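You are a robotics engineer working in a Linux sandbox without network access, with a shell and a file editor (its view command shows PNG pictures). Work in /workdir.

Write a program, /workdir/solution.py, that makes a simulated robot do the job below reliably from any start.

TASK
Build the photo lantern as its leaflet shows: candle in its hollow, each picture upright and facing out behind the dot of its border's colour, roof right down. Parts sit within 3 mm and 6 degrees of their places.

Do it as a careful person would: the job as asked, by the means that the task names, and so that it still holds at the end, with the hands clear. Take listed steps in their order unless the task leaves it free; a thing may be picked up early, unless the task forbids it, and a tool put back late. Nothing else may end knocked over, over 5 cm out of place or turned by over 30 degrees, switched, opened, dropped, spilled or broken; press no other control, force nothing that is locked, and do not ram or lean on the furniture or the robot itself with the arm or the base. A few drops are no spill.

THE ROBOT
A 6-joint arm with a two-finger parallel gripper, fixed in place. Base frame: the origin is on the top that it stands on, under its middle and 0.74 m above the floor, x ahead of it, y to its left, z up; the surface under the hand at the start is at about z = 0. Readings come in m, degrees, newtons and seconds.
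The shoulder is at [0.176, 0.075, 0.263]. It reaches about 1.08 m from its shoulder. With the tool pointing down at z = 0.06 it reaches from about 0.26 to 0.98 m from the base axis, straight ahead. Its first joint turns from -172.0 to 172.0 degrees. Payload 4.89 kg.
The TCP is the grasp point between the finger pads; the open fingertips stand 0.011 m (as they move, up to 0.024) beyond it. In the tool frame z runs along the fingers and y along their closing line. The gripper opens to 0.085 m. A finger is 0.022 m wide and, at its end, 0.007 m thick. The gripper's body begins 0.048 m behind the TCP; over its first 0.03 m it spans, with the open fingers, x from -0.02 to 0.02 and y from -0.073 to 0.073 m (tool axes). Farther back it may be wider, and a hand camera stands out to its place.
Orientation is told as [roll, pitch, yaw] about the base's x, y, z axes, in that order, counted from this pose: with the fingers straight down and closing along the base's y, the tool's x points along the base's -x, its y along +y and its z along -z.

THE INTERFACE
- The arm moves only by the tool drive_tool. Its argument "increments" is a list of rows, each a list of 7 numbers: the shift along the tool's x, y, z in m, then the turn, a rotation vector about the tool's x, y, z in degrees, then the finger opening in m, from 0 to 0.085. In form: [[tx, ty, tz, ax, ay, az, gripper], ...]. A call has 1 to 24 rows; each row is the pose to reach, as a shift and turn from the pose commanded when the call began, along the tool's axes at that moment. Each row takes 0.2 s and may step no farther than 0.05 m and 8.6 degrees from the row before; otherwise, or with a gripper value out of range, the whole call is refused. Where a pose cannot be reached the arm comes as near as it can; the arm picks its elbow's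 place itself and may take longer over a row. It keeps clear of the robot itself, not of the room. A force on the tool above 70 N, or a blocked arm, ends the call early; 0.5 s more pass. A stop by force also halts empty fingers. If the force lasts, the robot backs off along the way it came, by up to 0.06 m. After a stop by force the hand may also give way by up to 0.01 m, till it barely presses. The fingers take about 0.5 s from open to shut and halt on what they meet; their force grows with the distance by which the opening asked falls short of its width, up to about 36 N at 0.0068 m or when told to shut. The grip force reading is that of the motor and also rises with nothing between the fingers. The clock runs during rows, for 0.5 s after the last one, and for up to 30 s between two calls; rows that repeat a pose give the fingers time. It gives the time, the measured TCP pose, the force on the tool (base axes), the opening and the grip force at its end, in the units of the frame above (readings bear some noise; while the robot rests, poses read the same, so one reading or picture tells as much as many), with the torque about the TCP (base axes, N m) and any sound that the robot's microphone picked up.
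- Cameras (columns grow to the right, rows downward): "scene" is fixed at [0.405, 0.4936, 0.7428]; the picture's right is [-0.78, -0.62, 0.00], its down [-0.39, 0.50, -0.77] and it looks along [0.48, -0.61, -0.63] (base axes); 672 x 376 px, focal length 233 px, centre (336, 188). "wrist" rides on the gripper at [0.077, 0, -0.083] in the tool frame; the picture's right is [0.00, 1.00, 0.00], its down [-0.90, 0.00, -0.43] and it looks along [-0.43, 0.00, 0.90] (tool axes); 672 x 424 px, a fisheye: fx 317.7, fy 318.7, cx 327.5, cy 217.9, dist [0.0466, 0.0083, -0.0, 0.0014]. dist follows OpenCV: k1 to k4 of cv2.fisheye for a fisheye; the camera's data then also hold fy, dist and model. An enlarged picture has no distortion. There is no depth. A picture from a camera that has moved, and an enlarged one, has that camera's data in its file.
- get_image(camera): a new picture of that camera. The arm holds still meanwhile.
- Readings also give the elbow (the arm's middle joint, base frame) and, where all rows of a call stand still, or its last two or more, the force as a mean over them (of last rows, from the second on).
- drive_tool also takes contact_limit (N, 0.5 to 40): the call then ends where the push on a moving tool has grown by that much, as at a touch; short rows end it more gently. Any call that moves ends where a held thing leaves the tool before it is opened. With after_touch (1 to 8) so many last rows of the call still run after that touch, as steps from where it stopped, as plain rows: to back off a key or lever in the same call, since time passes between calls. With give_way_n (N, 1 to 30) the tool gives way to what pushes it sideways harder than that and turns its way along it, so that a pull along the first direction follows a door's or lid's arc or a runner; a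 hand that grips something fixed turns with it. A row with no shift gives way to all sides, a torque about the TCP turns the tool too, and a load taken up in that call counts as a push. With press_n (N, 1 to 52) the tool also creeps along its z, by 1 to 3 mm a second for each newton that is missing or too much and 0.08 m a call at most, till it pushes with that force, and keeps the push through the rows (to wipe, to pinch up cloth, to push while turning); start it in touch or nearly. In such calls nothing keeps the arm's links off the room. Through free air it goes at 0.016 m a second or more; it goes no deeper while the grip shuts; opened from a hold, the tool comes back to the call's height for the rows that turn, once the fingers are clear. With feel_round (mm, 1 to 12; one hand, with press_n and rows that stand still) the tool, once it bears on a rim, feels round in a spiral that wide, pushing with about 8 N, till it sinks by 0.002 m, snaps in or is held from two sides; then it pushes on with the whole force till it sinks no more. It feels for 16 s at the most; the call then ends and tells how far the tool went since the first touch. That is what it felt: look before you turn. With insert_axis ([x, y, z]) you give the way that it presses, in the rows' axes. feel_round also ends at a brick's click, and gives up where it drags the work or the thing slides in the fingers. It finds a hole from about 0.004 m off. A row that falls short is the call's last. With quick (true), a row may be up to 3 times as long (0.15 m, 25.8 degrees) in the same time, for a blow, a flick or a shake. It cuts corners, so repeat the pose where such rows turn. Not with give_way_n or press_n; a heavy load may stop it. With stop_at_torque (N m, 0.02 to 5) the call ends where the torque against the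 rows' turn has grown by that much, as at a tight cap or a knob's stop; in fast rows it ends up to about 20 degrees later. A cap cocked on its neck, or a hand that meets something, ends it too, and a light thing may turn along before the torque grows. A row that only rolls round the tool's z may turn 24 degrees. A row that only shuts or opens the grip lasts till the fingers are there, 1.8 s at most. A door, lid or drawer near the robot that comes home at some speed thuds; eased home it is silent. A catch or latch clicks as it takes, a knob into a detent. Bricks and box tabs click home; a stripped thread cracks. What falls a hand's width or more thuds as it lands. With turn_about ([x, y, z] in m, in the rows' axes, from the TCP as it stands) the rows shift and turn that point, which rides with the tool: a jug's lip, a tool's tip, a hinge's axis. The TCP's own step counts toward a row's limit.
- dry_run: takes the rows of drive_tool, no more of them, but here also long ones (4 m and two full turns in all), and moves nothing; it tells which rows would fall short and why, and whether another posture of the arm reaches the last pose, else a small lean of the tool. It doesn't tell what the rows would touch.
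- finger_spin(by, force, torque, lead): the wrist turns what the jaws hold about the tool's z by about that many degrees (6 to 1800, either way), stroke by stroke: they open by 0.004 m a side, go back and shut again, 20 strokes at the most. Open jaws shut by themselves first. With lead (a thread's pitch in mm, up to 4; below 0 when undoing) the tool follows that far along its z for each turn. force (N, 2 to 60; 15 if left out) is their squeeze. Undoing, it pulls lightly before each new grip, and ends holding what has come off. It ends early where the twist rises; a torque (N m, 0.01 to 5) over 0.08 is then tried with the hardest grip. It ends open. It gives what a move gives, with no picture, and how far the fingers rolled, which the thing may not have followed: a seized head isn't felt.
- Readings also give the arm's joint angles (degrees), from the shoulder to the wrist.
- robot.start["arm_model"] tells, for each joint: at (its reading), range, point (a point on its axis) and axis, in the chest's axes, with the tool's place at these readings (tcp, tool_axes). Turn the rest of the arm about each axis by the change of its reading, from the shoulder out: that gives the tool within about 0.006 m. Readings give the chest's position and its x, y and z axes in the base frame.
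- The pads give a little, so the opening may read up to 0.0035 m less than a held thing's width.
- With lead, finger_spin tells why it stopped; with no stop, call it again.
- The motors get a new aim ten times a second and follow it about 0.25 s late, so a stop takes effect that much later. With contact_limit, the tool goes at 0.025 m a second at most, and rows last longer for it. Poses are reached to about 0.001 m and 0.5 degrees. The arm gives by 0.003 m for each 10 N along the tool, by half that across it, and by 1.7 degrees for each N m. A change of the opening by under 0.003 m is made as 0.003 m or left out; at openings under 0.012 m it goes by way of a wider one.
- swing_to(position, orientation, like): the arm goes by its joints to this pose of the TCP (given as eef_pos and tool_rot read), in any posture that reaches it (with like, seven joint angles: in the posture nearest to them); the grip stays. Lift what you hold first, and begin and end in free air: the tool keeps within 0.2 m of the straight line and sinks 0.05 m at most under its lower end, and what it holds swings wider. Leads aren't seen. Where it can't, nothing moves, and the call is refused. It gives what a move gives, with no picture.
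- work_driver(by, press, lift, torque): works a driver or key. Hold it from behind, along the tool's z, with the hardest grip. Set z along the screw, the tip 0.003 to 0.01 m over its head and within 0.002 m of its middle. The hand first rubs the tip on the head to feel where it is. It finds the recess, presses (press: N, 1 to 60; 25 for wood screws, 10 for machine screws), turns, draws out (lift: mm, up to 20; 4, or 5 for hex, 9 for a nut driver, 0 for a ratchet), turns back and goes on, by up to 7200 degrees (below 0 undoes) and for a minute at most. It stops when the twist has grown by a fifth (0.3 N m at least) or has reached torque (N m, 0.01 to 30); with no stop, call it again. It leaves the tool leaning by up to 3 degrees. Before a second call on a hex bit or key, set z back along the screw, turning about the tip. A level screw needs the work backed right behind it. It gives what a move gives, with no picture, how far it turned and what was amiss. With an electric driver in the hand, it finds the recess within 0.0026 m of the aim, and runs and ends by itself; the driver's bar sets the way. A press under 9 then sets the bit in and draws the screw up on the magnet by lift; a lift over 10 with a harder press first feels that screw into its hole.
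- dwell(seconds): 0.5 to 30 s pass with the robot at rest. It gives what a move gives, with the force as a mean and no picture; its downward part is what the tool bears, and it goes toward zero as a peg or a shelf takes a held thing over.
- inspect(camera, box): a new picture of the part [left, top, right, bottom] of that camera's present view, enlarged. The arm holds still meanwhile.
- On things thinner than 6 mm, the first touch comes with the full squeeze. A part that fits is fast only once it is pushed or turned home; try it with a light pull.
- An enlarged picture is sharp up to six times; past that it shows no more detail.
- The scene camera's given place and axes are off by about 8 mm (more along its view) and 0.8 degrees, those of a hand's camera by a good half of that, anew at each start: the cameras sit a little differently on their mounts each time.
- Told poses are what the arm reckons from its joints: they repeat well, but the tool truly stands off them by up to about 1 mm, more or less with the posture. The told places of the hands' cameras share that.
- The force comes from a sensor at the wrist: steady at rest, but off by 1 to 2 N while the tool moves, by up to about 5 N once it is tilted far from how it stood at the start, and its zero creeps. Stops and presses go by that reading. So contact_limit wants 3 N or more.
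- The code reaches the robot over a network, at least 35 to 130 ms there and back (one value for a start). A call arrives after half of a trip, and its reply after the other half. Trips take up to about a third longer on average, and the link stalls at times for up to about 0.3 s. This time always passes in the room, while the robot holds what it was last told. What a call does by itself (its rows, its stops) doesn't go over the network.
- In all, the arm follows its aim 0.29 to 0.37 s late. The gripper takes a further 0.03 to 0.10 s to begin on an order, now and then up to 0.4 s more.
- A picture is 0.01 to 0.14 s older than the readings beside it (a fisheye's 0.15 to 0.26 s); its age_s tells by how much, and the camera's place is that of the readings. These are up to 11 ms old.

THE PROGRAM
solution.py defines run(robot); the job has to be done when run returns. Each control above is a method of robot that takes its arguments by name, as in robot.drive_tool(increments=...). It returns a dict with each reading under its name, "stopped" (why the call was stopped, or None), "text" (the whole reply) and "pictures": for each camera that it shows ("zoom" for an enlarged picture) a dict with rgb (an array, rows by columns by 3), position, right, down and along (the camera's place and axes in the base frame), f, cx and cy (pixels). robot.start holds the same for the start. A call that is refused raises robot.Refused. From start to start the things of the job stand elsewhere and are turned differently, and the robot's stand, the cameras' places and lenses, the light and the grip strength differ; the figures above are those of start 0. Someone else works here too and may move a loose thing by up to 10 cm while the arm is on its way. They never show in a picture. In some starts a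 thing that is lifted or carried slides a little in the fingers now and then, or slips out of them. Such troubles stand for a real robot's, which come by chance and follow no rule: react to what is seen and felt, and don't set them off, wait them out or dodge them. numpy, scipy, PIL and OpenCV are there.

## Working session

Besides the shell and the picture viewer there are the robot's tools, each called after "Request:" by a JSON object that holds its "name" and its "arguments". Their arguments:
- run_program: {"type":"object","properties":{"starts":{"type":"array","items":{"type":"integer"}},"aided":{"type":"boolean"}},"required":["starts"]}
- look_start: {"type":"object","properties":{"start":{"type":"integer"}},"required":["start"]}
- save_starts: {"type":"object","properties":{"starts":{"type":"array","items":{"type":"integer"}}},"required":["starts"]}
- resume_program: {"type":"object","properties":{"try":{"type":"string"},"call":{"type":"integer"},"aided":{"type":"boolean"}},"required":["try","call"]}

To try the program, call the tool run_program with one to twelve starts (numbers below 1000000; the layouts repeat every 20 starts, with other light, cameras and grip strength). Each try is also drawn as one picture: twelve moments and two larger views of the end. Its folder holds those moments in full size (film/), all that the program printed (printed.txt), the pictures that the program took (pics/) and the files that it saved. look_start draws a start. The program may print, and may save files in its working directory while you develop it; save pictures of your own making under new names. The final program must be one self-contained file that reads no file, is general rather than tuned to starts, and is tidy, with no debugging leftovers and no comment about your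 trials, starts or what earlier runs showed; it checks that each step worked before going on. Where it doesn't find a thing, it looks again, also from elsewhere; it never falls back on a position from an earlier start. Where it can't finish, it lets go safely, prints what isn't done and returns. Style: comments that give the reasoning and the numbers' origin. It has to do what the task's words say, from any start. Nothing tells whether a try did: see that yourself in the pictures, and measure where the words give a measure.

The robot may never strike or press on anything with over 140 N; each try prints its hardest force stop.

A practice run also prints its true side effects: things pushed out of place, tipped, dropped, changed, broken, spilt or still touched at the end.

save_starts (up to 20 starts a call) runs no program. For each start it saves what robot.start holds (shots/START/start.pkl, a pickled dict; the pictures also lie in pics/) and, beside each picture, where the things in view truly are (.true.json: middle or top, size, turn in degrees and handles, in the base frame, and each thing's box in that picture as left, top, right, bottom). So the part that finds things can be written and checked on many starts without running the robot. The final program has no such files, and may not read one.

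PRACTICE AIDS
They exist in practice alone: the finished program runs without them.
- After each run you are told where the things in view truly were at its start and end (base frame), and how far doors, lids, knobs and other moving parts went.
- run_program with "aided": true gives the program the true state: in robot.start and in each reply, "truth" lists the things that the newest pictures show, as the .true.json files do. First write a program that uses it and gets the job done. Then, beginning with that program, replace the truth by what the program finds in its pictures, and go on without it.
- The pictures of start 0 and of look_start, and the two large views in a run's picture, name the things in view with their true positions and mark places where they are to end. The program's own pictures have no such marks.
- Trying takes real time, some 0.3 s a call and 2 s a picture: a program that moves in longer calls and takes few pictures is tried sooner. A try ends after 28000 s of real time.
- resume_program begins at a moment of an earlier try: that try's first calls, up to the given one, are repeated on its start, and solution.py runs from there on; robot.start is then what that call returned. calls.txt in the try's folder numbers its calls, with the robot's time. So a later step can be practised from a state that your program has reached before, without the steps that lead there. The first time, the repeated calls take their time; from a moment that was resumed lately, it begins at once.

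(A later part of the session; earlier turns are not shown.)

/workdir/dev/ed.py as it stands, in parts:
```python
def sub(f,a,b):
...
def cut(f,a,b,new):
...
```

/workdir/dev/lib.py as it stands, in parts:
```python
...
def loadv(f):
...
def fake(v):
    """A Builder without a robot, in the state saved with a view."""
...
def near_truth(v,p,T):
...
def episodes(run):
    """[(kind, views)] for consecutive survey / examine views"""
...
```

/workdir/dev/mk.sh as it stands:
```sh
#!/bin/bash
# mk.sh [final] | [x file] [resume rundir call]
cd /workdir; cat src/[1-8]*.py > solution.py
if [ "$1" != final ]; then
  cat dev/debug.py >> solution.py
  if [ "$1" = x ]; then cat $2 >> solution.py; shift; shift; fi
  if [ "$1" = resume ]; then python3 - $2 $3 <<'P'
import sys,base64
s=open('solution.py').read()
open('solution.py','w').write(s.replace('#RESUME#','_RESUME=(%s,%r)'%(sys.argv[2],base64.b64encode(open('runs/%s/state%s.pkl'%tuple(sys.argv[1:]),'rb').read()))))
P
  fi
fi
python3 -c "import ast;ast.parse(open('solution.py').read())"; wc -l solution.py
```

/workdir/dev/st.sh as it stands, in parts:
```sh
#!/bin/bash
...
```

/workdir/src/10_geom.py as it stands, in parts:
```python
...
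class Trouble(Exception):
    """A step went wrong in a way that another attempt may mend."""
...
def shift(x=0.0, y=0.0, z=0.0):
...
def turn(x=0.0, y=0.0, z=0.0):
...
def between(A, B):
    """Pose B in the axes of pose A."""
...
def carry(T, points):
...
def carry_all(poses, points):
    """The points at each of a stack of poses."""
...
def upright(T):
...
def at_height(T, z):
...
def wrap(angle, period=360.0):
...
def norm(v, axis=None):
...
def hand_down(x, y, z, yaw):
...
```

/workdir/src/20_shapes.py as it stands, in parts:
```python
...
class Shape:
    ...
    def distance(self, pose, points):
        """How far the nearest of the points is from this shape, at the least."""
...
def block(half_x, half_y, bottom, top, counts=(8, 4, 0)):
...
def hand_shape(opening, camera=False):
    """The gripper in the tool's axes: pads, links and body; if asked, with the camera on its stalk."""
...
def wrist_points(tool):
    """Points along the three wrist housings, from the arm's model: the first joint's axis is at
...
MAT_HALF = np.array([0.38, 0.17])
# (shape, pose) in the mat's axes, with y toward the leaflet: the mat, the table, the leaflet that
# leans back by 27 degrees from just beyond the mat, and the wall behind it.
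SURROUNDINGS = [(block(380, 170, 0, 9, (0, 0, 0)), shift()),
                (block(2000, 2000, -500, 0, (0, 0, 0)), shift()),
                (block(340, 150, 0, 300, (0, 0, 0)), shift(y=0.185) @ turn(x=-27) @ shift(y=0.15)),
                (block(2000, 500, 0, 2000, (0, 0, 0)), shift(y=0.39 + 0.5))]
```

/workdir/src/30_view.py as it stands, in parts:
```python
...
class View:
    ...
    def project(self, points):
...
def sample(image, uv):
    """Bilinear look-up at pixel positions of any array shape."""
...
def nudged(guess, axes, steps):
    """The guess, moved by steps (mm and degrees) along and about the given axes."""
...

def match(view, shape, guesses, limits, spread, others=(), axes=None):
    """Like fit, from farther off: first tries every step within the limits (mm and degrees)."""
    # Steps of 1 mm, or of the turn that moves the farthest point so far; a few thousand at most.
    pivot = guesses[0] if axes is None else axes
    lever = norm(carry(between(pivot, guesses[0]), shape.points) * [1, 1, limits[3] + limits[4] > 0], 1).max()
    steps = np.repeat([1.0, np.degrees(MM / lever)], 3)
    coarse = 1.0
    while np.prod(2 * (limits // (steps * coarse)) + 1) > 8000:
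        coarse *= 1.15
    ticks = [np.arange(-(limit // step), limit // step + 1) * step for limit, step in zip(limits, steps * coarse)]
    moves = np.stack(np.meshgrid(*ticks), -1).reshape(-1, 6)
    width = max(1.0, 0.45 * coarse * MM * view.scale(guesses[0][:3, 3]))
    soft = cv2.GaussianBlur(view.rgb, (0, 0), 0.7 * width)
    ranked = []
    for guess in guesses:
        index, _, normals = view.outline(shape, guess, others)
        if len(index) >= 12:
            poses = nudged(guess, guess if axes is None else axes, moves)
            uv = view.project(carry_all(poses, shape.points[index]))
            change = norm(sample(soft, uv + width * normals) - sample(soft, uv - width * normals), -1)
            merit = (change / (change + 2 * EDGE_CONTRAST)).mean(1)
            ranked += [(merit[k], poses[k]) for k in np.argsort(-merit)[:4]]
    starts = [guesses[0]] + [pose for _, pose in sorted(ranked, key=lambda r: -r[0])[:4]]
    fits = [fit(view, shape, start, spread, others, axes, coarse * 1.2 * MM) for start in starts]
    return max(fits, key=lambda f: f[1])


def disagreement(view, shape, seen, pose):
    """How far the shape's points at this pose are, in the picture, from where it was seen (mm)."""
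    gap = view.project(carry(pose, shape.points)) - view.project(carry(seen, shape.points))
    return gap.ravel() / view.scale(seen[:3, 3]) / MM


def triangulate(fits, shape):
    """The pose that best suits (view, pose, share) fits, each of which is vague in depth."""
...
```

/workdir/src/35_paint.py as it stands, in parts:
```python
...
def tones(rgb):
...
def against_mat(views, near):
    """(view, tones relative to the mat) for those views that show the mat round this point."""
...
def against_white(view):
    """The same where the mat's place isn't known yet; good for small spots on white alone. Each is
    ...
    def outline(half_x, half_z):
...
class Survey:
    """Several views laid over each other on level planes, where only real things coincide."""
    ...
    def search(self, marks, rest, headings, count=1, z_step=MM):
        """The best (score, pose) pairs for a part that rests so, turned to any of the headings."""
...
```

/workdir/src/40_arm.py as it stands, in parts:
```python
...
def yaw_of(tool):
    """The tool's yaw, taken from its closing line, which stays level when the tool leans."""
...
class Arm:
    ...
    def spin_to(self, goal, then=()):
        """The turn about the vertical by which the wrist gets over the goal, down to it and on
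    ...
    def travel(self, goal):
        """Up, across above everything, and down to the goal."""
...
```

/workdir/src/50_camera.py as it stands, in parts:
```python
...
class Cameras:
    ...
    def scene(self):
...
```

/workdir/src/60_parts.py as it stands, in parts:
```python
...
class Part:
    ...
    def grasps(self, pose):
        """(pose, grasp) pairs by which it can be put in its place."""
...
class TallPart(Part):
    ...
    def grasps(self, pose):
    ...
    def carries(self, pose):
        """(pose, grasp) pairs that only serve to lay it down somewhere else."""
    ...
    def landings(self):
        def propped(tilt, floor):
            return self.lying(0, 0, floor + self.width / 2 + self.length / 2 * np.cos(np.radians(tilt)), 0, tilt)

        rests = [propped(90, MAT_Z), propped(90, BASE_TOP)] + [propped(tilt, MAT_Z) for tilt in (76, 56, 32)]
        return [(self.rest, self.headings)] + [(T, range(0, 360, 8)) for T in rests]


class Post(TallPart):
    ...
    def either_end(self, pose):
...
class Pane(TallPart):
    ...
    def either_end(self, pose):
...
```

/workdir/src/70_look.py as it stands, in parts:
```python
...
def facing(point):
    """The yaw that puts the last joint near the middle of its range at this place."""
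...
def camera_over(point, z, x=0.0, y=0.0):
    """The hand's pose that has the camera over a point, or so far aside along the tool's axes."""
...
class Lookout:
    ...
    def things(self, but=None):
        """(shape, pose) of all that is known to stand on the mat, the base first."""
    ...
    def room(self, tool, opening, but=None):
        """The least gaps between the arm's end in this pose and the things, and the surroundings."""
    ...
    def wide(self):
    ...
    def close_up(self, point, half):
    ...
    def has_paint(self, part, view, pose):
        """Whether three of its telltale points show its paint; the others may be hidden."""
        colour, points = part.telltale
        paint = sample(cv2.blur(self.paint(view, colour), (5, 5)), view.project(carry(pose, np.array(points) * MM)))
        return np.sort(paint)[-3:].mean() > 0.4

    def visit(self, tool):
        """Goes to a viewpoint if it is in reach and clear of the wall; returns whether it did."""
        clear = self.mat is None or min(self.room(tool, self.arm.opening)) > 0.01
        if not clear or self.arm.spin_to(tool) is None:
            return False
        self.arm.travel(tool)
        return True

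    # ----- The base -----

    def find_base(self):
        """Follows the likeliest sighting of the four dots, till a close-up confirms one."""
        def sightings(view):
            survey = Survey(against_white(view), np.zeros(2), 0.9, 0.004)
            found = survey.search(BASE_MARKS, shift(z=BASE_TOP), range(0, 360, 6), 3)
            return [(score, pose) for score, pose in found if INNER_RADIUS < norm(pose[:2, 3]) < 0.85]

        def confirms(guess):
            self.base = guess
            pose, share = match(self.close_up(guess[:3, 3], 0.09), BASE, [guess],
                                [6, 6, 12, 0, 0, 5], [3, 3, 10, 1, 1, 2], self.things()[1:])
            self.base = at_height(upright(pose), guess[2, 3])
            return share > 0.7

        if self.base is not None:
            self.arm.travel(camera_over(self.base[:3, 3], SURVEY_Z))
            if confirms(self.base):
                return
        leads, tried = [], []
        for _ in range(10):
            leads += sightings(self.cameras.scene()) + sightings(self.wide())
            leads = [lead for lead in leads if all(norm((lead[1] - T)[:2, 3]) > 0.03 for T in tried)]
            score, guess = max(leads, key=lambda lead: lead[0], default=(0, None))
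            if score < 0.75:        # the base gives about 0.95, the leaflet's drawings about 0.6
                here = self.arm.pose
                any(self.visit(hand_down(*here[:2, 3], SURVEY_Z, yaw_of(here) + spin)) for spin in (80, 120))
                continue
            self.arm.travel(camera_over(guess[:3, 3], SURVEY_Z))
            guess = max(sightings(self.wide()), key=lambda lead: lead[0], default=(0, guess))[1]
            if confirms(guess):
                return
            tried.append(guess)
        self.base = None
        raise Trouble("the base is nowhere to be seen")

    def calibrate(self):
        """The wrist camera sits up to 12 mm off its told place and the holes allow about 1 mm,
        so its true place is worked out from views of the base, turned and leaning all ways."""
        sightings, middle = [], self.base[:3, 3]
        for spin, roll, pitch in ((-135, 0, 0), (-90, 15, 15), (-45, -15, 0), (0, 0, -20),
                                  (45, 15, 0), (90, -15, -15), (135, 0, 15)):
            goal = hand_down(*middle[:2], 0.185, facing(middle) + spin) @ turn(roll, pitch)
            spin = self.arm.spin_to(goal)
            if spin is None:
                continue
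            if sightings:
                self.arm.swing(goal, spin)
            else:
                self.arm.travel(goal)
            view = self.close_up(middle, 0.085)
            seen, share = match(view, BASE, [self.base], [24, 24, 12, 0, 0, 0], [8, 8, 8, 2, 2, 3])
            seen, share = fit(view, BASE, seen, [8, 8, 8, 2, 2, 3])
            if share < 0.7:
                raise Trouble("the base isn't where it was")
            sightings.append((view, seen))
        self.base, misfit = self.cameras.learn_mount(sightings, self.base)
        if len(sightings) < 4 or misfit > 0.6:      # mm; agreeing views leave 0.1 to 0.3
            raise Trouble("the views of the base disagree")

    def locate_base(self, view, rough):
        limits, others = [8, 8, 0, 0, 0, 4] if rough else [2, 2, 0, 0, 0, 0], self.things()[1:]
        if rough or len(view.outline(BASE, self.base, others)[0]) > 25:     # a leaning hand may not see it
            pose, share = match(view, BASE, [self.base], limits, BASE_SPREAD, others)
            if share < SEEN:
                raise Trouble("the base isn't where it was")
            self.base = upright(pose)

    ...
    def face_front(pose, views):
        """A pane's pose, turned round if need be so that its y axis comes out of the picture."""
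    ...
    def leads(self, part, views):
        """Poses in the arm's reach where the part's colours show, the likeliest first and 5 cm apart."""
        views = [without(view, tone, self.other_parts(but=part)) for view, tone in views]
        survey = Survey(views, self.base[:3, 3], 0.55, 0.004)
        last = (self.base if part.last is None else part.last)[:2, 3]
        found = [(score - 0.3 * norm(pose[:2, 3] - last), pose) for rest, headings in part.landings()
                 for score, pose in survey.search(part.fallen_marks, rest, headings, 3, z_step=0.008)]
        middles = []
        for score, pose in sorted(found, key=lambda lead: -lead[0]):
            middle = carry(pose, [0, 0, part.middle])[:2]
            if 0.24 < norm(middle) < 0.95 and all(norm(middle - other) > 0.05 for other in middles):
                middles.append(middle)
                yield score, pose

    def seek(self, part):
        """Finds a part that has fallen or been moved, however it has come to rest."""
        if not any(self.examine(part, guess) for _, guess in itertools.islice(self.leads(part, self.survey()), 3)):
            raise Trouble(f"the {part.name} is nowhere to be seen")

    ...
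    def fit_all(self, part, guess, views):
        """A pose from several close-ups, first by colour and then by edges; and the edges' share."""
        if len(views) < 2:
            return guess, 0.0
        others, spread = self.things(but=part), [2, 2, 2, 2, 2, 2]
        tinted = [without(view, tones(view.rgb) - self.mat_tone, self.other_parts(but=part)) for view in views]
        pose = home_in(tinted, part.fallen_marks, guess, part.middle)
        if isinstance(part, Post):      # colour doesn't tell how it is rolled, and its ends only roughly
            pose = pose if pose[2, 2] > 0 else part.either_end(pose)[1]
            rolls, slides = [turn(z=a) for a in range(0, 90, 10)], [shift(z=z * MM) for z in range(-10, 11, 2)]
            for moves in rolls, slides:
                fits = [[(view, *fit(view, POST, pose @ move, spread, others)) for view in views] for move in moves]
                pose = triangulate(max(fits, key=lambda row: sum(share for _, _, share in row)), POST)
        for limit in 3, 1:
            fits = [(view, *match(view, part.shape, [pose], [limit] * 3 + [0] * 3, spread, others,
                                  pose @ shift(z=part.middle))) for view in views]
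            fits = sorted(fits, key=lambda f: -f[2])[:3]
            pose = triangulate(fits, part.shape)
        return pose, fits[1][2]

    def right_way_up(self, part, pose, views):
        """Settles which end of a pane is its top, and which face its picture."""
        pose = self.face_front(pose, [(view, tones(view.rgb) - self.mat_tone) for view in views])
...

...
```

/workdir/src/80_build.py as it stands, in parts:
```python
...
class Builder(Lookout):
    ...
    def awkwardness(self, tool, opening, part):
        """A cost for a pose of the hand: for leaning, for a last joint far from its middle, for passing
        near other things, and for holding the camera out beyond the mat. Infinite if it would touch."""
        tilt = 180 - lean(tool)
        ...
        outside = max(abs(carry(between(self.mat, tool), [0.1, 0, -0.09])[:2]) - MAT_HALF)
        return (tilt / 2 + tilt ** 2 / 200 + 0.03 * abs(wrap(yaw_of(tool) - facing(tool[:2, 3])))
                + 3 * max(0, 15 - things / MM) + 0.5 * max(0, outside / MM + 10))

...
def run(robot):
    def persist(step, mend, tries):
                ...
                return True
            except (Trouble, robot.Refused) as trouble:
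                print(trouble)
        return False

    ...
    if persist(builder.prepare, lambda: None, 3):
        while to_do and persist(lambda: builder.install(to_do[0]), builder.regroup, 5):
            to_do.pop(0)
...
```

```bash
cd /workdir; nproc; cat > dev/s7.py <<'P'
exec(open('dev/lib.py').read())
from multiprocessing import Pool
cv2.setNumThreads(1)
def job(a):
    run,fs,sfs=a
    vs=[loadv(f) for f in fs]; b=fake(vs[0]); p=[p for p in b.parts if p.built is None][0]
    g=vs[0].d.get('guess')
    if g is None:
        if not sfs: return None
        sv=[loadv(f) for f in sfs]; g=next(b.leads(p,against_mat(sv,b.base[:3,3])))[1]
    if norm(vs[0].project(carry(g,[0,0,p.middle]))-vs[0].size/2)>150: return None
    t=time.time(); T,share=b.fit_all(p,g,vs)
    return '%s %s %-11s share %.2f %d %s %.0fs'%(run,fs[0][-8:-4],p.name,share,sum(b.has_paint(p,v,T) for v in vs),near_truth(vs[0],p,T),time.time()-t)
jobs=[]
for run in sys.argv[1:]:
    run=run.split('/')[-1]; s=None
    for k,fs in episodes(run):
        if k=='survey': s=fs
        else: jobs.append((run,fs,s)); s=None
def safe(a):
    try: return job(a)
    except Exception as e: return '%s %s ERR %r'%(a[0],a[1][0][-8:],e)
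with Pool(4) as P:
    for r in P.imap(safe,jobs):
        if r: print(r,flush=True)
P
export OMP_NUM_THREADS=1 OPENBLAS_NUM_THREADS=1; time python3 dev/s7.py runs/03[0-6]* > /tmp/before.txt; cat /tmp/before.txt
```

```text
2
030_start0 v009 post 1      share 0.94 4 off [ 0.3 -0.2 -0.3] lean 89.9 (true 90) 11s
030_start0 v036 post 3      share 0.92 4 off [ 0.5 -0.2 -0.7] lean 0.2 (true 0) 10s
030_start0 v091 roof        share 1.00 4 off [ 0.9 -0.1 -0.8] lean 0.1 (true 0) 6s
031_start0 v013 blue pane   share 0.85 3 off [-0.2 -0.2 -0.2] lean 79.8 (true 79) 4s
031_start0 v024 blue pane   share 0.85 3 off [-0.3  0.4  0.3] lean 79.9 (true 79) 5s
031_start0 v034 blue pane   share 0.85 3 off [ 0.2 -0.1 -1.1] lean 80.1 (true 79) 4s
032_start0 v006 blue pane   share 0.84 3 off [-0.4 -0.3 -0. ] lean 79.8 (true 79) 4s
034_start0 v006 blue pane   share 0.84 3 off [ 0.  -0.3 -0.7] lean 80.0 (true 79) 5s
034_start0 v012 blue pane   share 0.95 4 off [ 0.2 -0.3 -0.6] lean 90.1 (true 90) 4s
034_start0 v023 blue pane   share 0.97 4 off [ 0.8 -0.1 -1.2] lean 89.4 (true 90) 4s
034_start0 v045 orange pane share 0.27 1 off [ -4.7 -22.7 -93.5] lean 37.4 (true 0) 4s
034_start0 v049 orange pane share 0.31 0 off [ -74.5 -132.9  -84.9] lean 62.2 (true 0) 4s
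034_start0 v053 orange pane share 0.30 0 off [ -12.6 -197.4  -73. ] lean 101.3 (true 0) 4s
034_start0 v062 orange pane share 0.28 1 off [ -0.  -27.  -89.4] lean 121.4 (true 0) 4s
034_start0 v066 orange pane share 0.44 0 off [ -73.9 -134.1  -80.4] lean 114.4 (true 0) 4s
034_start0 v075 orange pane share 0.29 1 off [ -9.7 -20.  -75.7] lean 123.8 (true 0) 4s
034_start0 v079 orange pane share 0.40 0 off [ -77.3 -132.3  -68.5] lean 104.5 (true 0) 4s
034_start0 v083 orange pane share 0.30 0 off [ -14.7 -197.4  -52.8] lean 88.7 (true 0) 4s
034_start0 v092 orange pane share 0.27 1 off [ -1.1 -28.7 -96.7] lean 120.8 (true 0) 4s
034_start0 v096 orange pane share 0.30 0 off [ -72.  -136.6  -86.9] lean 59.2 (true 0) 4s
034_start0 v100 orange pane share 0.34 0 off [  -9.3 -196.1  -62.7] lean 103.3 (true 0) 5s
036_start3 v033 post 1      share 0.97 4 off [0.2 0.2 0.2] lean 0.2 (true 0) 10s
036_start3 v053 post 2      share 0.87 4 off [-0.9 -0.9 -1.1] lean 0.9 (true 0) 10s
036_start3 v057 post 2      share 0.04 0 off [-404.2 -175.4  -41.2] lean 6.0 (true 0) 5s
036_start3 v067 post 2      share 0.34 4 off [  1.9  -2.1 -11. ] lean 2.8 (true 0) 10s
036_start3 v091 post 3      share 0.89 4 off [-0.2 -0.1 -0.2] lean 90.0 (true 90) 11s
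036_start3 v096 post 3      share 0.98 4 off [-0.  -0.6  0.3] lean 90.2 (true 90) 11s
036_start3 v128 blue pane   share 0.24 1 off [ 25.8 -19.3 -55.9] lean 113.4 (true 10) 4s
036_start3 v132 blue pane   share 1.00 4 off [ 0.2  0.2 -0.2] lean 9.9 (true 10) 4s
036_start3 v151 orange pane share 0.98 4 off [-0.8 -0.6  0.5] lean 3.7 (true 4) 4s
036_start3 v164 orange pane share 0.83 4 off [-0.3  0.1 -0.8] lean 77.7 (true 103) 4s
036_start3 v170 orange pane share 0.90 4 off [-0.7 -0.4 -0.1] lean 90.3 (true 90) 4s
036_start3 v191 green pane  share 0.86 4 off [-0.3 -0.4  0.4] lean 89.9 (true 90) 4s
036_start3 v197 green pane  share 0.86 4 off [ 0.4 -0.3 -0.1] lean 90.4 (true 90) 4s
036_start3 v218 red pane    share 0.90 3 off [-0.1  0.6 -0.8] lean 80.5 (true 100) 3s
036_start3 v230 red pane    share 0.90 3 off [-0.3  0.7 -1.5] lean 80.7 (true 100) 3s
036_start3 v242 red pane    share 0.91 3 off [0.2 0.4 0.3] lean 80.3 (true 100) 3s
036_start3 v254 red pane    share 0.90 3 off [ 0.1  0.8 -0.1] lean 80.7 (true 100) 3s
036_start5 v031 post 1      share 0.94 4 off [-1.2  0.1 -0.5] lean 10.5 (true 11) 10s
036_start5 v051 post 2      share 0.87 3 off [-1.  -0.4 -1.3] lean 81.2 (true 99) 8s
036_start5 v055 post 2      share 0.98 4 off [-1.1 -0.2  0.8] lean 89.8 (true 90) 11s
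036_start5 v068 post 2      share 0.99 4 off [-1.2 -0.8  0.1] lean 90.1 (true 90) 11s
036_start5 v090 post 3      share 0.41 3 off [  4.1  -1.  -10.6] lean 1.1 (true 0) 10s
036_start5 v109 post 4      share 0.94 3 off [-1.1 -0.2 -0.9] lean 11.8 (true 11) 8s
036_start5 v123 post 4      share 0.96 4 off [-1.7 -0.5 -0.3] lean 89.6 (true 90) 10s
036_start5 v136 post 4      share 0.97 4 off [-1.7 -0.3  0.3] lean 89.8 (true 90) 11s
036_start5 v156 blue pane   share 0.94 4 off [-0.9  0.2 -0.3] lean 33.3 (true 33) 5s
036_start5 v175 orange pane share 0.98 4 off [-1.5  0.4  0.8] lean 4.2 (true 4) 4s
036_start5 v188 orange pane share 0.83 4 off [-2.   0.7 -0.7] lean 80.3 (true 100) 3s
036_start5 v202 orange pane share 0.83 4 off [-1.9  0.3  0.4] lean 78.2 (true 102) 2s
real	1m31.658s
user	2m49.057s
sys	0m8.607s
```

```bash
cd /workdir; cp -r src bak/src_036; cat dev/ed.py; python3 - <<'P'
exec(open('dev/ed.py').read())
s=open(V).read()
a=s.index('def match(view'); b=s.index('def disagreement')
new='''def candidates(views, shape, guesses, limits, others=(), axes=None):
    """Tries every step within the limits (mm and degrees) for how strong the views' edges are under
    the shape's. Returns the first guess and the four best poses, and how far off they may still be."""
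    # Steps of 1 mm, or of the turn that moves the farthest point so far; a few thousand at most.
    pivot = guesses[0] if axes is None else axes
    lever = norm(carry(between(pivot, guesses[0]), shape.points) * [1, 1, limits[3] + limits[4] > 0], 1).max()
    steps = np.repeat([1.0, np.degrees(MM / lever)], 3)
    coarse = 1.0
    while np.prod(2 * (limits // (steps * coarse)) + 1) > 8000:
        coarse *= 1.15
    ticks = [np.arange(-(limit // step), limit // step + 1) * step for limit, step in zip(limits, steps * coarse)]
    moves = np.stack(np.meshgrid(*ticks), -1).reshape(-1, 6)
    poses = np.array([nudged(guess, guess if axes is None else axes, moves) for guess in guesses])
    merits = np.zeros(poses.shape[:2])
    for view in views:
        width = max(1.0, 0.45 * coarse * MM * view.scale(guesses[0][:3, 3]))
        soft = cv2.GaussianBlur(view.rgb, (0, 0), 0.7 * width)
        for guess, tried, merit in zip(guesses, poses, merits):
            index, _, normals = view.outline(shape, guess, others)
            if len(index) >= 12:
                uv = view.project(carry_all(tried, shape.points[index]))
                change = norm(sample(soft, uv + width * normals) - sample(soft, uv - width * normals), -1)
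                merit += (change / (change + 2 * EDGE_CONTRAST)).mean(1)
    return [guesses[0], *poses.reshape(-1, 4, 4)[np.argsort(-merits, None)[:4]]], 1.2 * coarse * MM


def match(view, shape, guesses, limits, spread, others=(), axes=None):
    """Like fit, from as far off as the limits."""
    starts, reach = candidates([view], shape, guesses, limits, others, axes)
    return max((fit(view, shape, start, spread, others, axes, reach) for start in starts), key=lambda f: f[1])


'''
open(V,'w').write(s[:a]+new+s[b:])
s=open(L).read()
a=s.index('        if isinstance(part, Post):      # colour doesn'); b=s.index('    def right_way_up')
new='''        rolls, limits = [0], [3, 3, 3, 2, 2, 2]
        if isinstance(part, Post):      # colour doesn't tell how it is rolled, and its ends only roughly
            pose = pose if pose[2, 2] > 0 else part.either_end(pose)[1]
            rolls, limits = range(0, 90, 10), [5, 5, 15, 4, 4, 0]
        for scale in 1, 0.6, 0.3:
            axes = pose @ shift(z=part.middle)
            starts, reach = candidates(views, part.shape, [pose @ turn(z=roll) for roll in rolls],
                                       scale * np.array(limits), others, axes)
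            tries = [[(view, *fit(view, part.shape, start, spread, others, axes, reach)) for view in views]
                     for start in starts]
            fits = sorted(max(tries, key=lambda fits: sum(share for _, _, share in fits)), key=lambda f: -f[2])[:3]
            pose = triangulate(fits, part.shape)
        return pose, fits[1][2]

'''
open(L,'w').write(s[:a]+new+s[b:])
P
export OMP_NUM_THREADS=1 OPENBLAS_NUM_THREADS=1; sed -i 's/Pool(4)/Pool(2)/' dev/s7.py; time python3 dev/s7.py runs/03[0-6]* > /tmp/after.txt; paste <(cut -c1-42 /tmp/before.txt) <(cut -c28- /tmp/after.txt)
```

```text
def sub(f,a,b):
    s=open(f).read(); assert s.count(a)==1,(f,a,s.count(a)); open(f,'w').write(s.replace(a,b))
def cut(f,a,b,new):
    s=open(f).read(); i=s.index(a); j=s.index(b,i) if b else len(s); open(f,'w').write(s[:i]+new+s[j:])
G,S,V,PA,A,C,P,L,B=['/workdir/src/%s.py'%n for n in '10_geom 20_shapes 30_view 35_paint 40_arm 50_camera 60_parts 70_look 80_build'.split()]
030_start0 v009 post 1      share 0.94 4 o	 share 0.94 4 off [ 0.3 -0.4 -0.4] lean 90.0 (true 90) 5s
030_start0 v036 post 3      share 0.92 4 o	 share 0.92 4 off [ 0.5 -0.  -0.5] lean 0.1 (true 0) 5s
030_start0 v091 roof        share 1.00 4 o	 share 1.00 4 off [ 0.9 -0.1 -0.8] lean 0.1 (true 0) 3s
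031_start0 v013 blue pane   share 0.85 3 o	 share 0.86 3 off [-0.2 -0.  -0.7] lean 80.5 (true 79) 2s
031_start0 v024 blue pane   share 0.85 3 o	 share 0.86 3 off [-0.1  0.1 -0.7] lean 80.4 (true 79) 2s
031_start0 v034 blue pane   share 0.85 3 o	 share 0.85 3 off [ 0.2  0.1 -1.3] lean 80.3 (true 79) 3s
032_start0 v006 blue pane   share 0.84 3 o	 share 0.84 3 off [-0.4 -0.1 -0.6] lean 80.6 (true 79) 2s
034_start0 v006 blue pane   share 0.84 3 o	 share 0.84 3 off [-0.1 -0.2 -1.1] lean 80.7 (true 79) 2s
034_start0 v012 blue pane   share 0.95 4 o	 share 0.95 4 off [ 0.2 -0.3 -0.7] lean 90.1 (true 90) 3s
034_start0 v023 blue pane   share 0.97 4 o	 share 0.96 4 off [ 0.7 -0.1 -1.1] lean 89.3 (true 90) 3s
034_start0 v045 orange pane share 0.27 1 o	 share 0.26 2 off [ -5.2 -22.4 -89.9] lean 34.5 (true 0) 2s
034_start0 v049 orange pane share 0.31 0 o	 share 0.37 0 off [ -75.4 -133.7  -78.2] lean 60.9 (true 0) 2s
034_start0 v053 orange pane share 0.30 0 o	 share 0.35 0 off [ -10.8 -198.1  -71.6] lean 102.5 (true 0) 2s
034_start0 v062 orange pane share 0.28 1 o	 share 0.23 1 off [  0.6 -26.6 -87. ] lean 122.0 (true 0) 2s
034_start0 v066 orange pane share 0.44 0 o	 share 0.36 0 off [ -74.9 -134.1  -77.7] lean 114.3 (true 0) 2s
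034_start0 v075 orange pane share 0.29 1 o	 share 0.22 1 off [-10.4 -20.1 -89.1] lean 124.1 (true 0) 2s
034_start0 v079 orange pane share 0.40 0 o	 share 0.37 0 off [ -76.6 -131.8  -70.1] lean 104.5 (true 0) 2s
034_start0 v083 orange pane share 0.30 0 o	 share 0.31 0 off [ -14.8 -197.7  -63.6] lean 93.0 (true 0) 2s
034_start0 v092 orange pane share 0.27 1 o	 share 0.30 1 off [ -0.7 -26.8 -90.8] lean 121.9 (true 0) 2s
034_start0 v096 orange pane share 0.30 0 o	 share 0.32 0 off [ -72.6 -137.2  -83.4] lean 58.1 (true 0) 2s
034_start0 v100 orange pane share 0.34 0 o	 share 0.29 0 off [ -13.  -196.9  -71.9] lean 99.9 (true 0) 2s
036_start3 v033 post 1      share 0.97 4 o	 share 0.96 4 off [0.2 0.2 0.2] lean 0.2 (true 0) 5s
036_start3 v053 post 2      share 0.87 4 o	 share 0.88 4 off [-0.4 -0.6 -0.7] lean 0.2 (true 0) 5s
036_start3 v057 post 2      share 0.04 0 o	 share 0.04 0 off [-401.  -169.6  -35.5] lean 9.9 (true 0) 2s
036_start3 v067 post 2      share 0.34 4 o	 share 0.91 4 off [-0.2 -0.9 -0.2] lean 0.2 (true 0) 4s
036_start3 v091 post 3      share 0.89 4 o	 share 0.89 4 off [-0.3 -0.  -0.2] lean 90.0 (true 90) 5s
036_start3 v096 post 3      share 0.98 4 o	 share 0.98 4 off [-0.  -0.6  0.3] lean 90.2 (true 90) 5s
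036_start3 v128 blue pane   share 0.24 1 o	 share 0.30 1 off [ 26.5 -19.5 -54.7] lean 113.8 (true 10) 2s
036_start3 v132 blue pane   share 1.00 4 o	 share 0.99 4 off [ 0.2  0.2 -0.2] lean 9.9 (true 10) 2s
036_start3 v151 orange pane share 0.98 4 o	 share 0.98 4 off [-0.3  0.1  0.6] lean 3.7 (true 4) 2s
036_start3 v164 orange pane share 0.83 4 o	 share 0.83 4 off [-0.3  0.2 -0.8] lean 77.7 (true 103) 2s
036_start3 v170 orange pane share 0.90 4 o	 share 0.85 4 off [-0.6 -0.1  0.4] lean 90.0 (true 90) 3s
036_start3 v191 green pane  share 0.86 4 o	 share 0.84 4 off [-0.3 -0.3  0.4] lean 89.9 (true 90) 2s
036_start3 v197 green pane  share 0.86 4 o	 share 0.86 4 off [ 0.4 -0.3 -0.1] lean 90.4 (true 90) 3s
036_start3 v218 red pane    share 0.90 3 o	 share 0.90 3 off [-0.1  0.6 -0.8] lean 80.5 (true 100) 2s
036_start3 v230 red pane    share 0.90 3 o	 share 0.90 3 off [-0.3  0.7 -1.6] lean 80.7 (true 100) 2s
036_start3 v242 red pane    share 0.91 3 o	 share 0.88 3 off [0.4 0.3 0.4] lean 80.6 (true 100) 2s
036_start3 v254 red pane    share 0.90 3 o	 share 0.88 3 off [ 0.   0.9 -0.2] lean 80.4 (true 100) 2s
036_start5 v031 post 1      share 0.94 4 o	 share 0.94 4 off [-1.2  0.1 -0.5] lean 10.5 (true 11) 5s
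036_start5 v051 post 2      share 0.87 3 o	 share 0.87 3 off [-1.  -0.4 -1.2] lean 81.2 (true 99) 4s
036_start5 v055 post 2      share 0.98 4 o	 share 0.98 4 off [-1.1 -0.2  0.8] lean 89.9 (true 90) 5s
036_start5 v068 post 2      share 0.99 4 o	 share 0.99 4 off [-1.2 -0.8  0.1] lean 90.1 (true 90) 5s
036_start5 v090 post 3      share 0.41 3 o	 share 0.97 4 off [-1.4  0.7 -1.1] lean 0.6 (true 0) 5s
036_start5 v109 post 4      share 0.94 3 o	 share 0.86 3 off [-1.1 -0.1 -0.8] lean 11.8 (true 11) 3s
036_start5 v123 post 4      share 0.96 4 o	 share 0.96 4 off [-1.7 -0.5 -0.3] lean 89.6 (true 90) 5s
036_start5 v136 post 4      share 0.97 4 o	 share 0.96 4 off [-1.7 -0.3  0.3] lean 89.8 (true 90) 5s
036_start5 v156 blue pane   share 0.94 4 o	 share 0.89 4 off [-0.9  0.2 -0.3] lean 33.3 (true 33) 2s
036_start5 v175 orange pane share 0.98 4 o	 share 0.97 4 off [-1.8 -0.1  0.2] lean 4.0 (true 4) 2s
036_start5 v188 orange pane share 0.83 4 o	 share 0.82 4 off [-1.8  0.9  0.2] lean 79.3 (true 100) 2s
036_start5 v202 orange pane share 0.83 4 o	 share 0.83 4 off [-1.9  0.3  0.4] lean 78.2 (true 102) 2s
real	1m29.265s
user	2m46.749s
sys	0m6.546s
```

```bash
cd /workdir; grep -n "1221.6" runs/036_start3/log.txt | grep -v fit_all | cut -c1-250; cat > /tmp/a.py <<'P'
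exec(open('dev/lib.py').read())
vs=[loadv('runs/036_start3/v%03d.pkl'%k) for k in (218,219,220)]; b=fake(vs[0]); p=b.parts[8]; b.failed=[]
T,sh=b.fit_all(p,vs[0].d['guess'],vs); T=b.face_front(T,[(v,tones(v.rgb)-b.mat_tone) for v in vs])
if T[2,2]>0: T=T@shift(z=PANE_HEIGHT)@turn(y=180)
print(T); p.pose=T; pickle.dump(T,open('/tmp/T.pkl','wb'))
print('plate gap',PLATE.distance(shift(),carry(T,PANE.points)))
for name,ch in (('grasps',p.grasps(T)),('carries',p.carries(T))):
    rows=[]
    for pose,g in ch:
        tool=pose@g.tool; c=b.awkwardness(tool,g.opening,p)
        if c<np.inf: rows.append((c+g.cost,tool,g))
    print(name,len(ch),len(rows))
    for c,tool,g in sorted(rows,key=lambda r:r[0])[:40]: print('  %.0f'%c,(tool[:3,3]*1000).round(),'z',tool[:3,2],'x',tool[:3,0],'h %.0f'%(g.pads[2,3]*1000),'wrist r %.0f'%(1000*norm(carry(tool,[0,0,-.242])[:2])),'plate %.0f'%(1000*PLATE.distance(shift(),carry(tool,hand_shape(g.opening,True).points))))
P
python3 /tmp/a.py
```

```text
1195:1221.6     match 221 right_way_up PANE [-0.15 -0.25  0.54  0.27 -0.01 -0.05] share 0.79 n 90
1196:1221.6     -> True ('centre', array([ 200.95, -146.38,   18.22]), 'lean 99.5', 'z', array([-0.7 ,  0.7 , -0.16]), 'y', array([ 0.12, -0.12, -0.99]))
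1197:1221.6        true minus belief [ 0.05 -0.62  0.78] yaw -135.0 tilt 100
1198:1221.6     -> None ('centre', array([ 200.95, -146.38,   18.22]), 'lean 99.5', 'z', array([-0.7 ,  0.7 , -0.16]), 'y', array([ 0.12, -0.12, -0.99]))
1199:1221.6        true minus belief [ 0.05 -0.62  0.78] yaw -135.0 tilt 100
1200:1221.6 choose red pane 
1201:1221.6     -> None
1202:1221.6 lay_out red pane 
1203:1221.6 choose red pane 
1204:1221.6     -> (array([  -0.  ,  -15.98,   83.15, -105.38,  105.38,   36.28]), 'rel', 0.05500000000000001, 'cost', 8.0, 'hand lean 52')
1205:1221.6 choose red pane 
1206:1221.6     -> None
1207:1221.6 choose red pane 
1208:1221.6     -> (array([  -0.  ,  -15.98,   83.15, -105.38,  105.38,   36.28]), 'rel', 0.05500000000000001, 'cost', 8.0, 'hand lean 52')
1209:1221.6 choose red pane 
1210:1221.6     -> None
1211:1221.6 choose red pane 
1212:1221.6     -> (array([  -0.  ,  -15.98,   83.15, -105.38,  105.38,   36.28]), 'rel', 0.05500000000000001, 'cost', 8.0, 'hand lean 52')
1213:1221.6 choose red pane 
1214:1221.6     -> None
1215:1221.6 choose red pane 
1216:1221.6     -> None
1217:1221.6   !! TROUBLE in pick the red pane can't be got at at [ 227.1 -181.6  240. ]
1218:1221.6   !! TROUBLE in install the red pane can't be got at at [ 227.1 -181.6  240. ]
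1219:1221.6 regroup (call 1810)
[[ 0.71  0.12 -0.7   0.24]
 [ 0.71 -0.12  0.7  -0.18]
 [ 0.   -0.99 -0.17  0.03]
 [ 0.    0.    0.    1.  ]]
plate gap 0.04348317122233006
grasps 80 6
  45 [ 179. -124.   27.] z [ 0.52 -0.52 -0.68] x [ 0.48 -0.48  0.74] h 78 wrist r 52 plate -16
  47 [ 172. -117.   25.] z [ 0.52 -0.52 -0.68] x [ 0.48 -0.48  0.74] h 88 wrist r 46 plate -15
  48 [ 187. -132.   29.] z [ 0.52 -0.52 -0.68] x [ 0.48 -0.48  0.74] h 66 wrist r 61 plate -17
  48 [ 178. -124.   30.] z [ 0.52 -0.52 -0.68] x [ 0.48 -0.48  0.74] h 78 wrist r 52 plate -17
  50 [ 171. -117.   28.] z [ 0.52 -0.52 -0.68] x [ 0.48 -0.48  0.74] h 88 wrist r 46 plate -17
  51 [ 187. -132.   32.] z [ 0.52 -0.52 -0.68] x [ 0.48 -0.48  0.74] h 66 wrist r 60 plate -17
carries 588 214
  8 [ 195. -140.   24.] z [-0.07  0.07 -1.  ] x [ 0.7 -0.7 -0.1] h 50 wrist r 263 plate -15
  10 [ 200. -145.   23.] z [ 0.12 -0.12 -0.99] x [ 0.7  -0.7   0.17] h 50 wrist r 207 plate -13
  11 [ 186. -132.   22.] z [-0.07  0.07 -1.  ] x [ 0.7 -0.7 -0.1] h 62 wrist r 251 plate -17
  11 [ 204. -149.   26.] z [-0.07  0.07 -1.  ] x [ 0.7 -0.7 -0.1] h 37 wrist r 275 plate -11
  13 [ 198. -143.   26.] z [-0.25  0.25 -0.94] x [-0.66  0.66  0.35] h 50 wrist r 328 plate -8
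  13 [ 209. -154.   25.] z [ 0.12 -0.12 -0.99] x [ 0.7  -0.7   0.17] h 37 wrist r 220 plate -15
  13 [ 194. -140.   29.] z [-0.07  0.07 -1.  ] x [ 0.7 -0.7 -0.1] h 50 wrist r 262 plate -17
  14 [ 204. -149.   26.] z [-0.07  0.07 -1.  ] x [-0.7  0.7  0.1] h 37 wrist r 275 plate -11
  15 [ 207. -152.   28.] z [-0.25  0.25 -0.94] x [-0.66  0.66  0.35] h 37 wrist r 341 plate -1
  15 [ 199. -144.   28.] z [ 0.12 -0.12 -0.99] x [ 0.7  -0.7   0.17] h 50 wrist r 206 plate -17
  16 [ 186. -131.   27.] z [-0.07  0.07 -1.  ] x [ 0.7 -0.7 -0.1] h 62 wrist r 250 plate -15
  16 [ 203. -149.   31.] z [-0.07  0.07 -1.  ] x [ 0.7 -0.7 -0.1] h 37 wrist r 274 plate -12
  16 [ 194. -139.   32.] z [-0.07  0.07 -1.  ] x [ 0.7 -0.7 -0.1] h 50 wrist r 261 plate -15
  17 [ 212. -158.   28.] z [-0.07  0.07 -1.  ] x [-0.7  0.7  0.1] h 25 wrist r 287 plate -3
  18 [ 197. -143.   31.] z [-0.25  0.25 -0.94] x [-0.66  0.66  0.35] h 50 wrist r 327 plate -10
  18 [ 198. -143.   26.] z [-0.25  0.25 -0.94] x [ 0.66 -0.66 -0.35] h 50 wrist r 328 plate -8
  18 [ 195. -140.   24.] z [-0.07  0.07 -1.  ] x [-0.7  0.7  0.1] h 50 wrist r 263 plate -15
  18 [ 191. -136.   26.] z [ 0.12 -0.12 -0.99] x [ 0.7  -0.7   0.17] h 62 wrist r 195 plate -16
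  18 [ 177. -123.   25.] z [-0.07  0.07 -1.  ] x [ 0.7 -0.7 -0.1] h 74 wrist r 238 plate -16
  18 [ 208. -154.   30.] z [ 0.12 -0.12 -0.99] x [ 0.7  -0.7   0.17] h 37 wrist r 219 plate -15
  18 [ 199. -144.   31.] z [ 0.12 -0.12 -0.99] x [ 0.7  -0.7   0.17] h 50 wrist r 206 plate -15
  19 [ 185. -131.   30.] z [-0.07  0.07 -1.  ] x [ 0.7 -0.7 -0.1] h 62 wrist r 250 plate -17
  19 [ 203. -148.   34.] z [-0.07  0.07 -1.  ] x [ 0.7 -0.7 -0.1] h 37 wrist r 274 plate -12
  19 [ 189. -135.   24.] z [-0.25  0.25 -0.94] x [-0.66  0.66  0.35] h 62 wrist r 316 plate -14
  19 [ 211. -157.   36.] z [-0.07  0.07 -1.  ] x [-0.7  0.7  0.1] h 25 wrist r 286 plate -5
  19 [ 203. -149.   31.] z [-0.07  0.07 -1.  ] x [-0.7  0.7  0.1] h 37 wrist r 274 plate -12
  20 [ 189. -135.   24.] z [-0.25  0.25 -0.94] x [ 0.66 -0.66 -0.35] h 62 wrist r 316 plate -14
  20 [ 206. -152.   33.] z [-0.25  0.25 -0.94] x [-0.66  0.66  0.35] h 37 wrist r 340 plate -2
  20 [ 207. -152.   28.] z [-0.25  0.25 -0.94] x [ 0.66 -0.66 -0.35] h 37 wrist r 341 plate -1
  20 [ 212. -158.   28.] z [-0.07  0.07 -1.  ] x [ 0.7 -0.7 -0.1] h 25 wrist r 287 plate -3
  20 [ 182. -128.   24.] z [ 0.12 -0.12 -0.99] x [ 0.7  -0.7   0.17] h 74 wrist r 183 plate -15
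  20 [ 211. -157.   33.] z [-0.07  0.07 -1.  ] x [-0.7  0.7  0.1] h 25 wrist r 286 plate -4
  20 [ 169. -114.   23.] z [-0.07  0.07 -1.  ] x [ 0.7 -0.7 -0.1] h 86 wrist r 227 plate -16
  20 [ 204. -149.   26.] z [ 0.29 -0.29 -0.91] x [ 0.64 -0.64  0.41] h 50 wrist r 154 plate -16
  21 [ 197. -142.   34.] z [-0.25  0.25 -0.94] x [-0.66  0.66  0.35] h 50 wrist r 327 plate -10
  21 [ 190. -136.   29.] z [ 0.12 -0.12 -0.99] x [ 0.7  -0.7   0.17] h 62 wrist r 194 plate -16
  21 [ 177. -122.   28.] z [-0.07  0.07 -1.  ] x [ 0.7 -0.7 -0.1] h 74 wrist r 238 plate -16
  21 [ 208. -153.   33.] z [ 0.12 -0.12 -0.99] x [ 0.7  -0.7   0.17] h 37 wrist r 219 plate -15
  21 [ 211. -157.   36.] z [-0.07  0.07 -1.  ] x [ 0.7 -0.7 -0.1] h 25 wrist r 286 plate -5
  22 [ 203. -148.   34.] z [-0.07  0.07 -1.  ] x [-0.7  0.7  0.1] h 37 wrist r 274 plate -12
```

```bash
cd /workdir; python3 - <<'P'
exec(open('dev/ed.py').read())
cut(S,"# (shape, pose) in the mat's axes",None,'''# (shape, pose) in the mat's axes, with y toward the leaflet: the mat, the table, the leaflet that
# leans back by 27 degrees from just beyond the mat, the wall behind it, and whatever may rise
# beyond the table's two ends.
WALL = block(2000, 500, 0, 2000, (0, 0, 0))
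SURROUNDINGS = [(block(380, 170, 0, 9, (0, 0, 0)), shift()),
                (block(2000, 2000, -500, 0, (0, 0, 0)), shift()),
                (block(340, 150, 0, 300, (0, 0, 0)), shift(y=0.185) @ turn(x=-27) @ shift(y=0.15)),
                (WALL, shift(y=0.39 + 0.5)),
                (WALL, turn(z=90) @ shift(y=0.6 + 0.5)),
                (WALL, turn(z=-90) @ shift(y=0.6 + 0.5))]
VIEWING_AREA = np.array([[-0.42, -0.4], [0.42, 0.24]])      # where the hand can spin clear of the walls
''')
cut(L,"    def visit(self, tool):","    # ----- The base -----",'''    def visit(self, tool):
        """Goes to a viewpoint, or as near as the walls allow, if it is in reach; returns whether it did."""
        if self.mat is not None:
            tool, spot = tool.copy(), between(self.mat, tool)[:2, 3]
            tool[:2, 3] = carry(self.mat, [*np.clip(spot, *VIEWING_AREA), 0])[:2]
            if min(self.room(tool, self.arm.opening)) < 0.01:
                return False
        if self.arm.spin_to(tool) is None:
            return False
        self.arm.travel(tool)
        return True

''')
cut(L,"    def find_base(self):","    def calibrate(self):",'''    def find_base(self):
        """Follows the likeliest sighting of the four dots, till a close-up confirms one."""
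        known = self.base
        # In the open the dots score about 0.95 and the leaflet's drawings about 0.6. Once the base
        # is known, parts may hide some of its dots and edges, but it can only have moved by 10 cm.
        least_score, least_share = (0.75, 0.7) if known is None else (0.3, SEEN)

        def sightings(view):
            middle, radius = (np.zeros(2), 0.9) if known is None else (known[:2, 3], 0.12)
            found = Survey(against_white(view), middle, radius, 0.004).search(
                BASE_MARKS, shift(z=BASE_TOP), range(0, 360, 6), 3)
            return [(score, pose) for score, pose in found if INNER_RADIUS < norm(pose[:2, 3]) < 0.85]

        def confirms(guess):
            view = self.close_up(guess[:3, 3], 0.09)
            self.base = guess       # what is built goes with it
            pose, share = match(view, BASE, [guess], [6, 6, 12, 0, 0, 5], [3, 3, 10, 1, 1, 2], self.things()[1:])
            self.base = at_height(upright(pose), guess[2, 3]) if share > least_share else known
            return share > least_share

        for spin in () if known is None else (0, 90):
            if self.visit(camera_over(known[:3, 3], SURVEY_Z) @ turn(z=spin)) and confirms(known):
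                return
        leads, tried = [], []
        for _ in range(10):
            leads += sightings(self.cameras.scene()) + sightings(self.wide())
            leads = [lead for lead in leads if all(norm((lead[1] - T)[:2, 3]) > 0.03 for T in tried)]
            score, guess = max(leads, key=lambda lead: lead[0], default=(0, None))
            if score < least_score:
                here = self.arm.pose
                any(self.visit(hand_down(*here[:2, 3], SURVEY_Z, yaw_of(here) + spin)) for spin in (80, 120))
                continue
            if self.visit(camera_over(guess[:3, 3], SURVEY_Z)):
                guess = max(sightings(self.wide()), key=lambda lead: lead[0], default=(0, guess))[1]
                if confirms(guess):
                    return
            tried.append(guess)
        raise Trouble("the base is nowhere to be seen")

''')
sub(L,'''        if rough or len(view.outline(BASE, self.base, others)[0]) > 25:     # a leaning hand may not see it''',
'''        if len(view.outline(BASE, self.base, others)[0]) > 25:      # a pinched part may hide it''')
sub(L,"mean() > 0.4\n","mean() > 0.25\n")
sub(L,'''            middle = carry(pose, [0, 0, part.middle])[:2]
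            if 0.24 < norm(middle) < 0.95 and all(norm(middle - other) > 0.05 for other in middles):
                middles.append(middle)
                yield score, pose''','''            middle = carry(pose, [0, 0, part.middle])
            near_mat = (abs(carry(np.linalg.inv(self.mat), middle)[:2]) < MAT_HALF + 0.15).all()
            in_the_open = PLATE.distance(shift(), np.array([[*middle[:2], 0.08]])) > 0
            if near_mat and in_the_open and all(norm((middle - other)[:2]) > 0.05 for other in middles):
                middles.append(middle)
                yield pose''')
sub(L,"for _, guess in itertools.islice","for guess in itertools.islice")
sub(L,"Poses in the arm's reach where","Poses on or near the mat where")
sub(P,'''        return [(self.rest, self.headings)] + [(T, range(0, 360, 8)) for T in rests]''',
'''        return [(T, self.headings) for T in (self.rest, shift(z=BASE_TOP))] + [(T, range(0, 360, 8)) for T in rests]''')
sub(B,'''        near other things, and for holding the camera out beyond the mat. Infinite if it would touch."""''',
'''        near other things, for holding the camera out beyond the mat, and for crowding the robot itself.
        Infinite if it would touch."""''')
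sub(B,'''        return (tilt / 2 + tilt ** 2 / 200 + 0.03 * abs(wrap(yaw_of(tool) - facing(tool[:2, 3])))
                + 3 * max(0, 15 - things / MM) + 0.5 * max(0, outside / MM + 10))''',
'''        plate = PLATE.distance(shift(), carry(tool, hand_shape(opening, camera=True).points))
        wrist = norm(wrist_points(tool)[0, :2])
        return (tilt / 2 + tilt ** 2 / 200 + 0.03 * abs(wrap(yaw_of(tool) - facing(tool[:2, 3])))
                + 3 * max(0, 15 - things / MM) + 0.5 * max(0, outside / MM + 10)
                + 4 * max(0, 5 - plate / MM) + 0.5 * max(0, (INNER_RADIUS - wrist) / MM))''')
sub(B,"builder.regroup, 5)","builder.regroup, 8)")
sub(B,"except (Trouble, robot.Refused) as trouble:\n                print(trouble)\n        return False","except (Trouble, robot.Refused, ValueError) as trouble:     # the last from a fit gone astray\n                print(trouble)\n        return False")
P
sed -i 's/g=next(b.leads(p,against_mat(sv,b.base\[:3,3\])))\[1\]/g=next(b.leads(p,against_mat(sv,b.base[:3,3])))/' dev/s7.py
grep -n "regroup (call\|install.*call" runs/036_start3/log.txt | tail -14 | head -6; dev/mk.sh resume 036_start3 1081
```

```text
966: 814.9 regroup (call 731)
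969: 819.0 install orange pane (call 735)
1053: 969.9 install green pane (call 870)
1069: 993.6 regroup (call 894)
1072: 998.0 install green pane (call 898)
1156:1144.7 install red pane (call 1032)
1796 solution.py
```

```bash
cd /workdir; grep -n "(call 1081)" runs/036_start3/log.txt; grep -n "(call 1188)" runs/036_start5/log.txt
```

```text
1172:1166.2 regroup (call 1081)
1334:1276.0 regroup (call 1188)
```

Request:
{"name": "resume_program", "arguments": {"try": "036_start3", "call": 1081, "aided": true}}

```text
start 3: the program ran to its end; ended at 1472 s after 551 calls; force stops 1, the hardest at 130 N; side effects: none; picture: runs/038_start3/film.png
truly, at the start (base frame, m): plaster lantern base middle [0.574, -0.001, 0.022], turned -178.0 degrees; battery candle middle [0.543, 0.182, 0.027], turned -144.0 degrees; grooved post middle [0.749, 0.213, 0.073], turned -135.0 degrees; grooved post middle [0.711, 0.175, 0.073], turned -135.0 degrees; grooved post middle [0.672, 0.136, 0.073], turned -135.0 degrees; grooved post middle [0.634, 0.098, 0.073], turned -135.0 degrees; lake pane middle [0.323, -0.268, 0.058], turned -135.0 degrees; sunset pane middle [0.408, -0.183, 0.058], turned -135.0 degrees; daisy pane middle [0.326, -0.101, 0.058], turned -135.0 degrees; poppy pane middle [0.241, -0.186, 0.058], turned -135.0 degrees; lantern roof middle [0.641, 0.227, 0.043], turned -126.0 degrees; photo lantern leaflet middle [0.643, -0.245, 0.133], turned -135.0 degrees; photo lantern project board middle [0.479, 0.007, 0.013], turned -135.0 degrees
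truly, at the end (base frame, m): plaster lantern base middle [0.574, -0.001, 0.022], turned -178.0 degrees; grooved post middle [0.613, 0.04, 0.085], turned -88.0 degrees; grooved post middle [0.533, 0.037, 0.085], turned -88.0 degrees; grooved post middle [0.536, -0.043, 0.085], turned -179.0 degrees; poppy pane middle [0.572, 0.039, 0.084], turned -178.0 degrees; lantern roof middle [0.574, -0.002, 0.169], turned -88.0 degrees; photo lantern project board middle [0.479, 0.007, 0.013], turned -135.0 degrees; photo lantern leaflet middle [0.643, -0.245, 0.133], turned -135.0 degrees
the red pane isn't in the fingers
the arm didn't get there (stopped in row 4: the held thing left the tool; the commanded pose is now the measured one)
the red pane isn't in the fingers
The lantern is built.
```

```bash
cd /workdir; ls runs | tail -3; dev/st.sh 038; dev/mk.sh resume 036_start5 1188
```

```text
036_start5
037_start5
038_start3
=== 038_start3: The lantern is built.
1223.5 -> True ('centre', ([ 201. , -146.75, 17.64]), 'lean 99.0'
1223.5 true minus belief [ 0. -0.25 1.36] yaw -135.0 tilt 100
1223.5 lay_out red pane 
1223.5 -> hand lean 52')
1223.5 -> hand lean 21')
1294.2 -> True ('centre', ([480.64, 147.44, 9.71]), 'lean 90.4'
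1294.2 true minus belief [0.36 0.56 0.29] yaw 150.0 tilt 90
1294.2 -> hand lean 52')
1310.7 REAL SLIP row 4: the held thing left the tool []
1370.9 -> True ('centre', ([479.98, 146.82, 10.8 ]), 'lean 89.9'
1370.9 true minus belief [ 0.02 0.18 -0.8 ] yaw 149.0 tilt 90
1370.9 -> hand lean 52')
1796 solution.py
```

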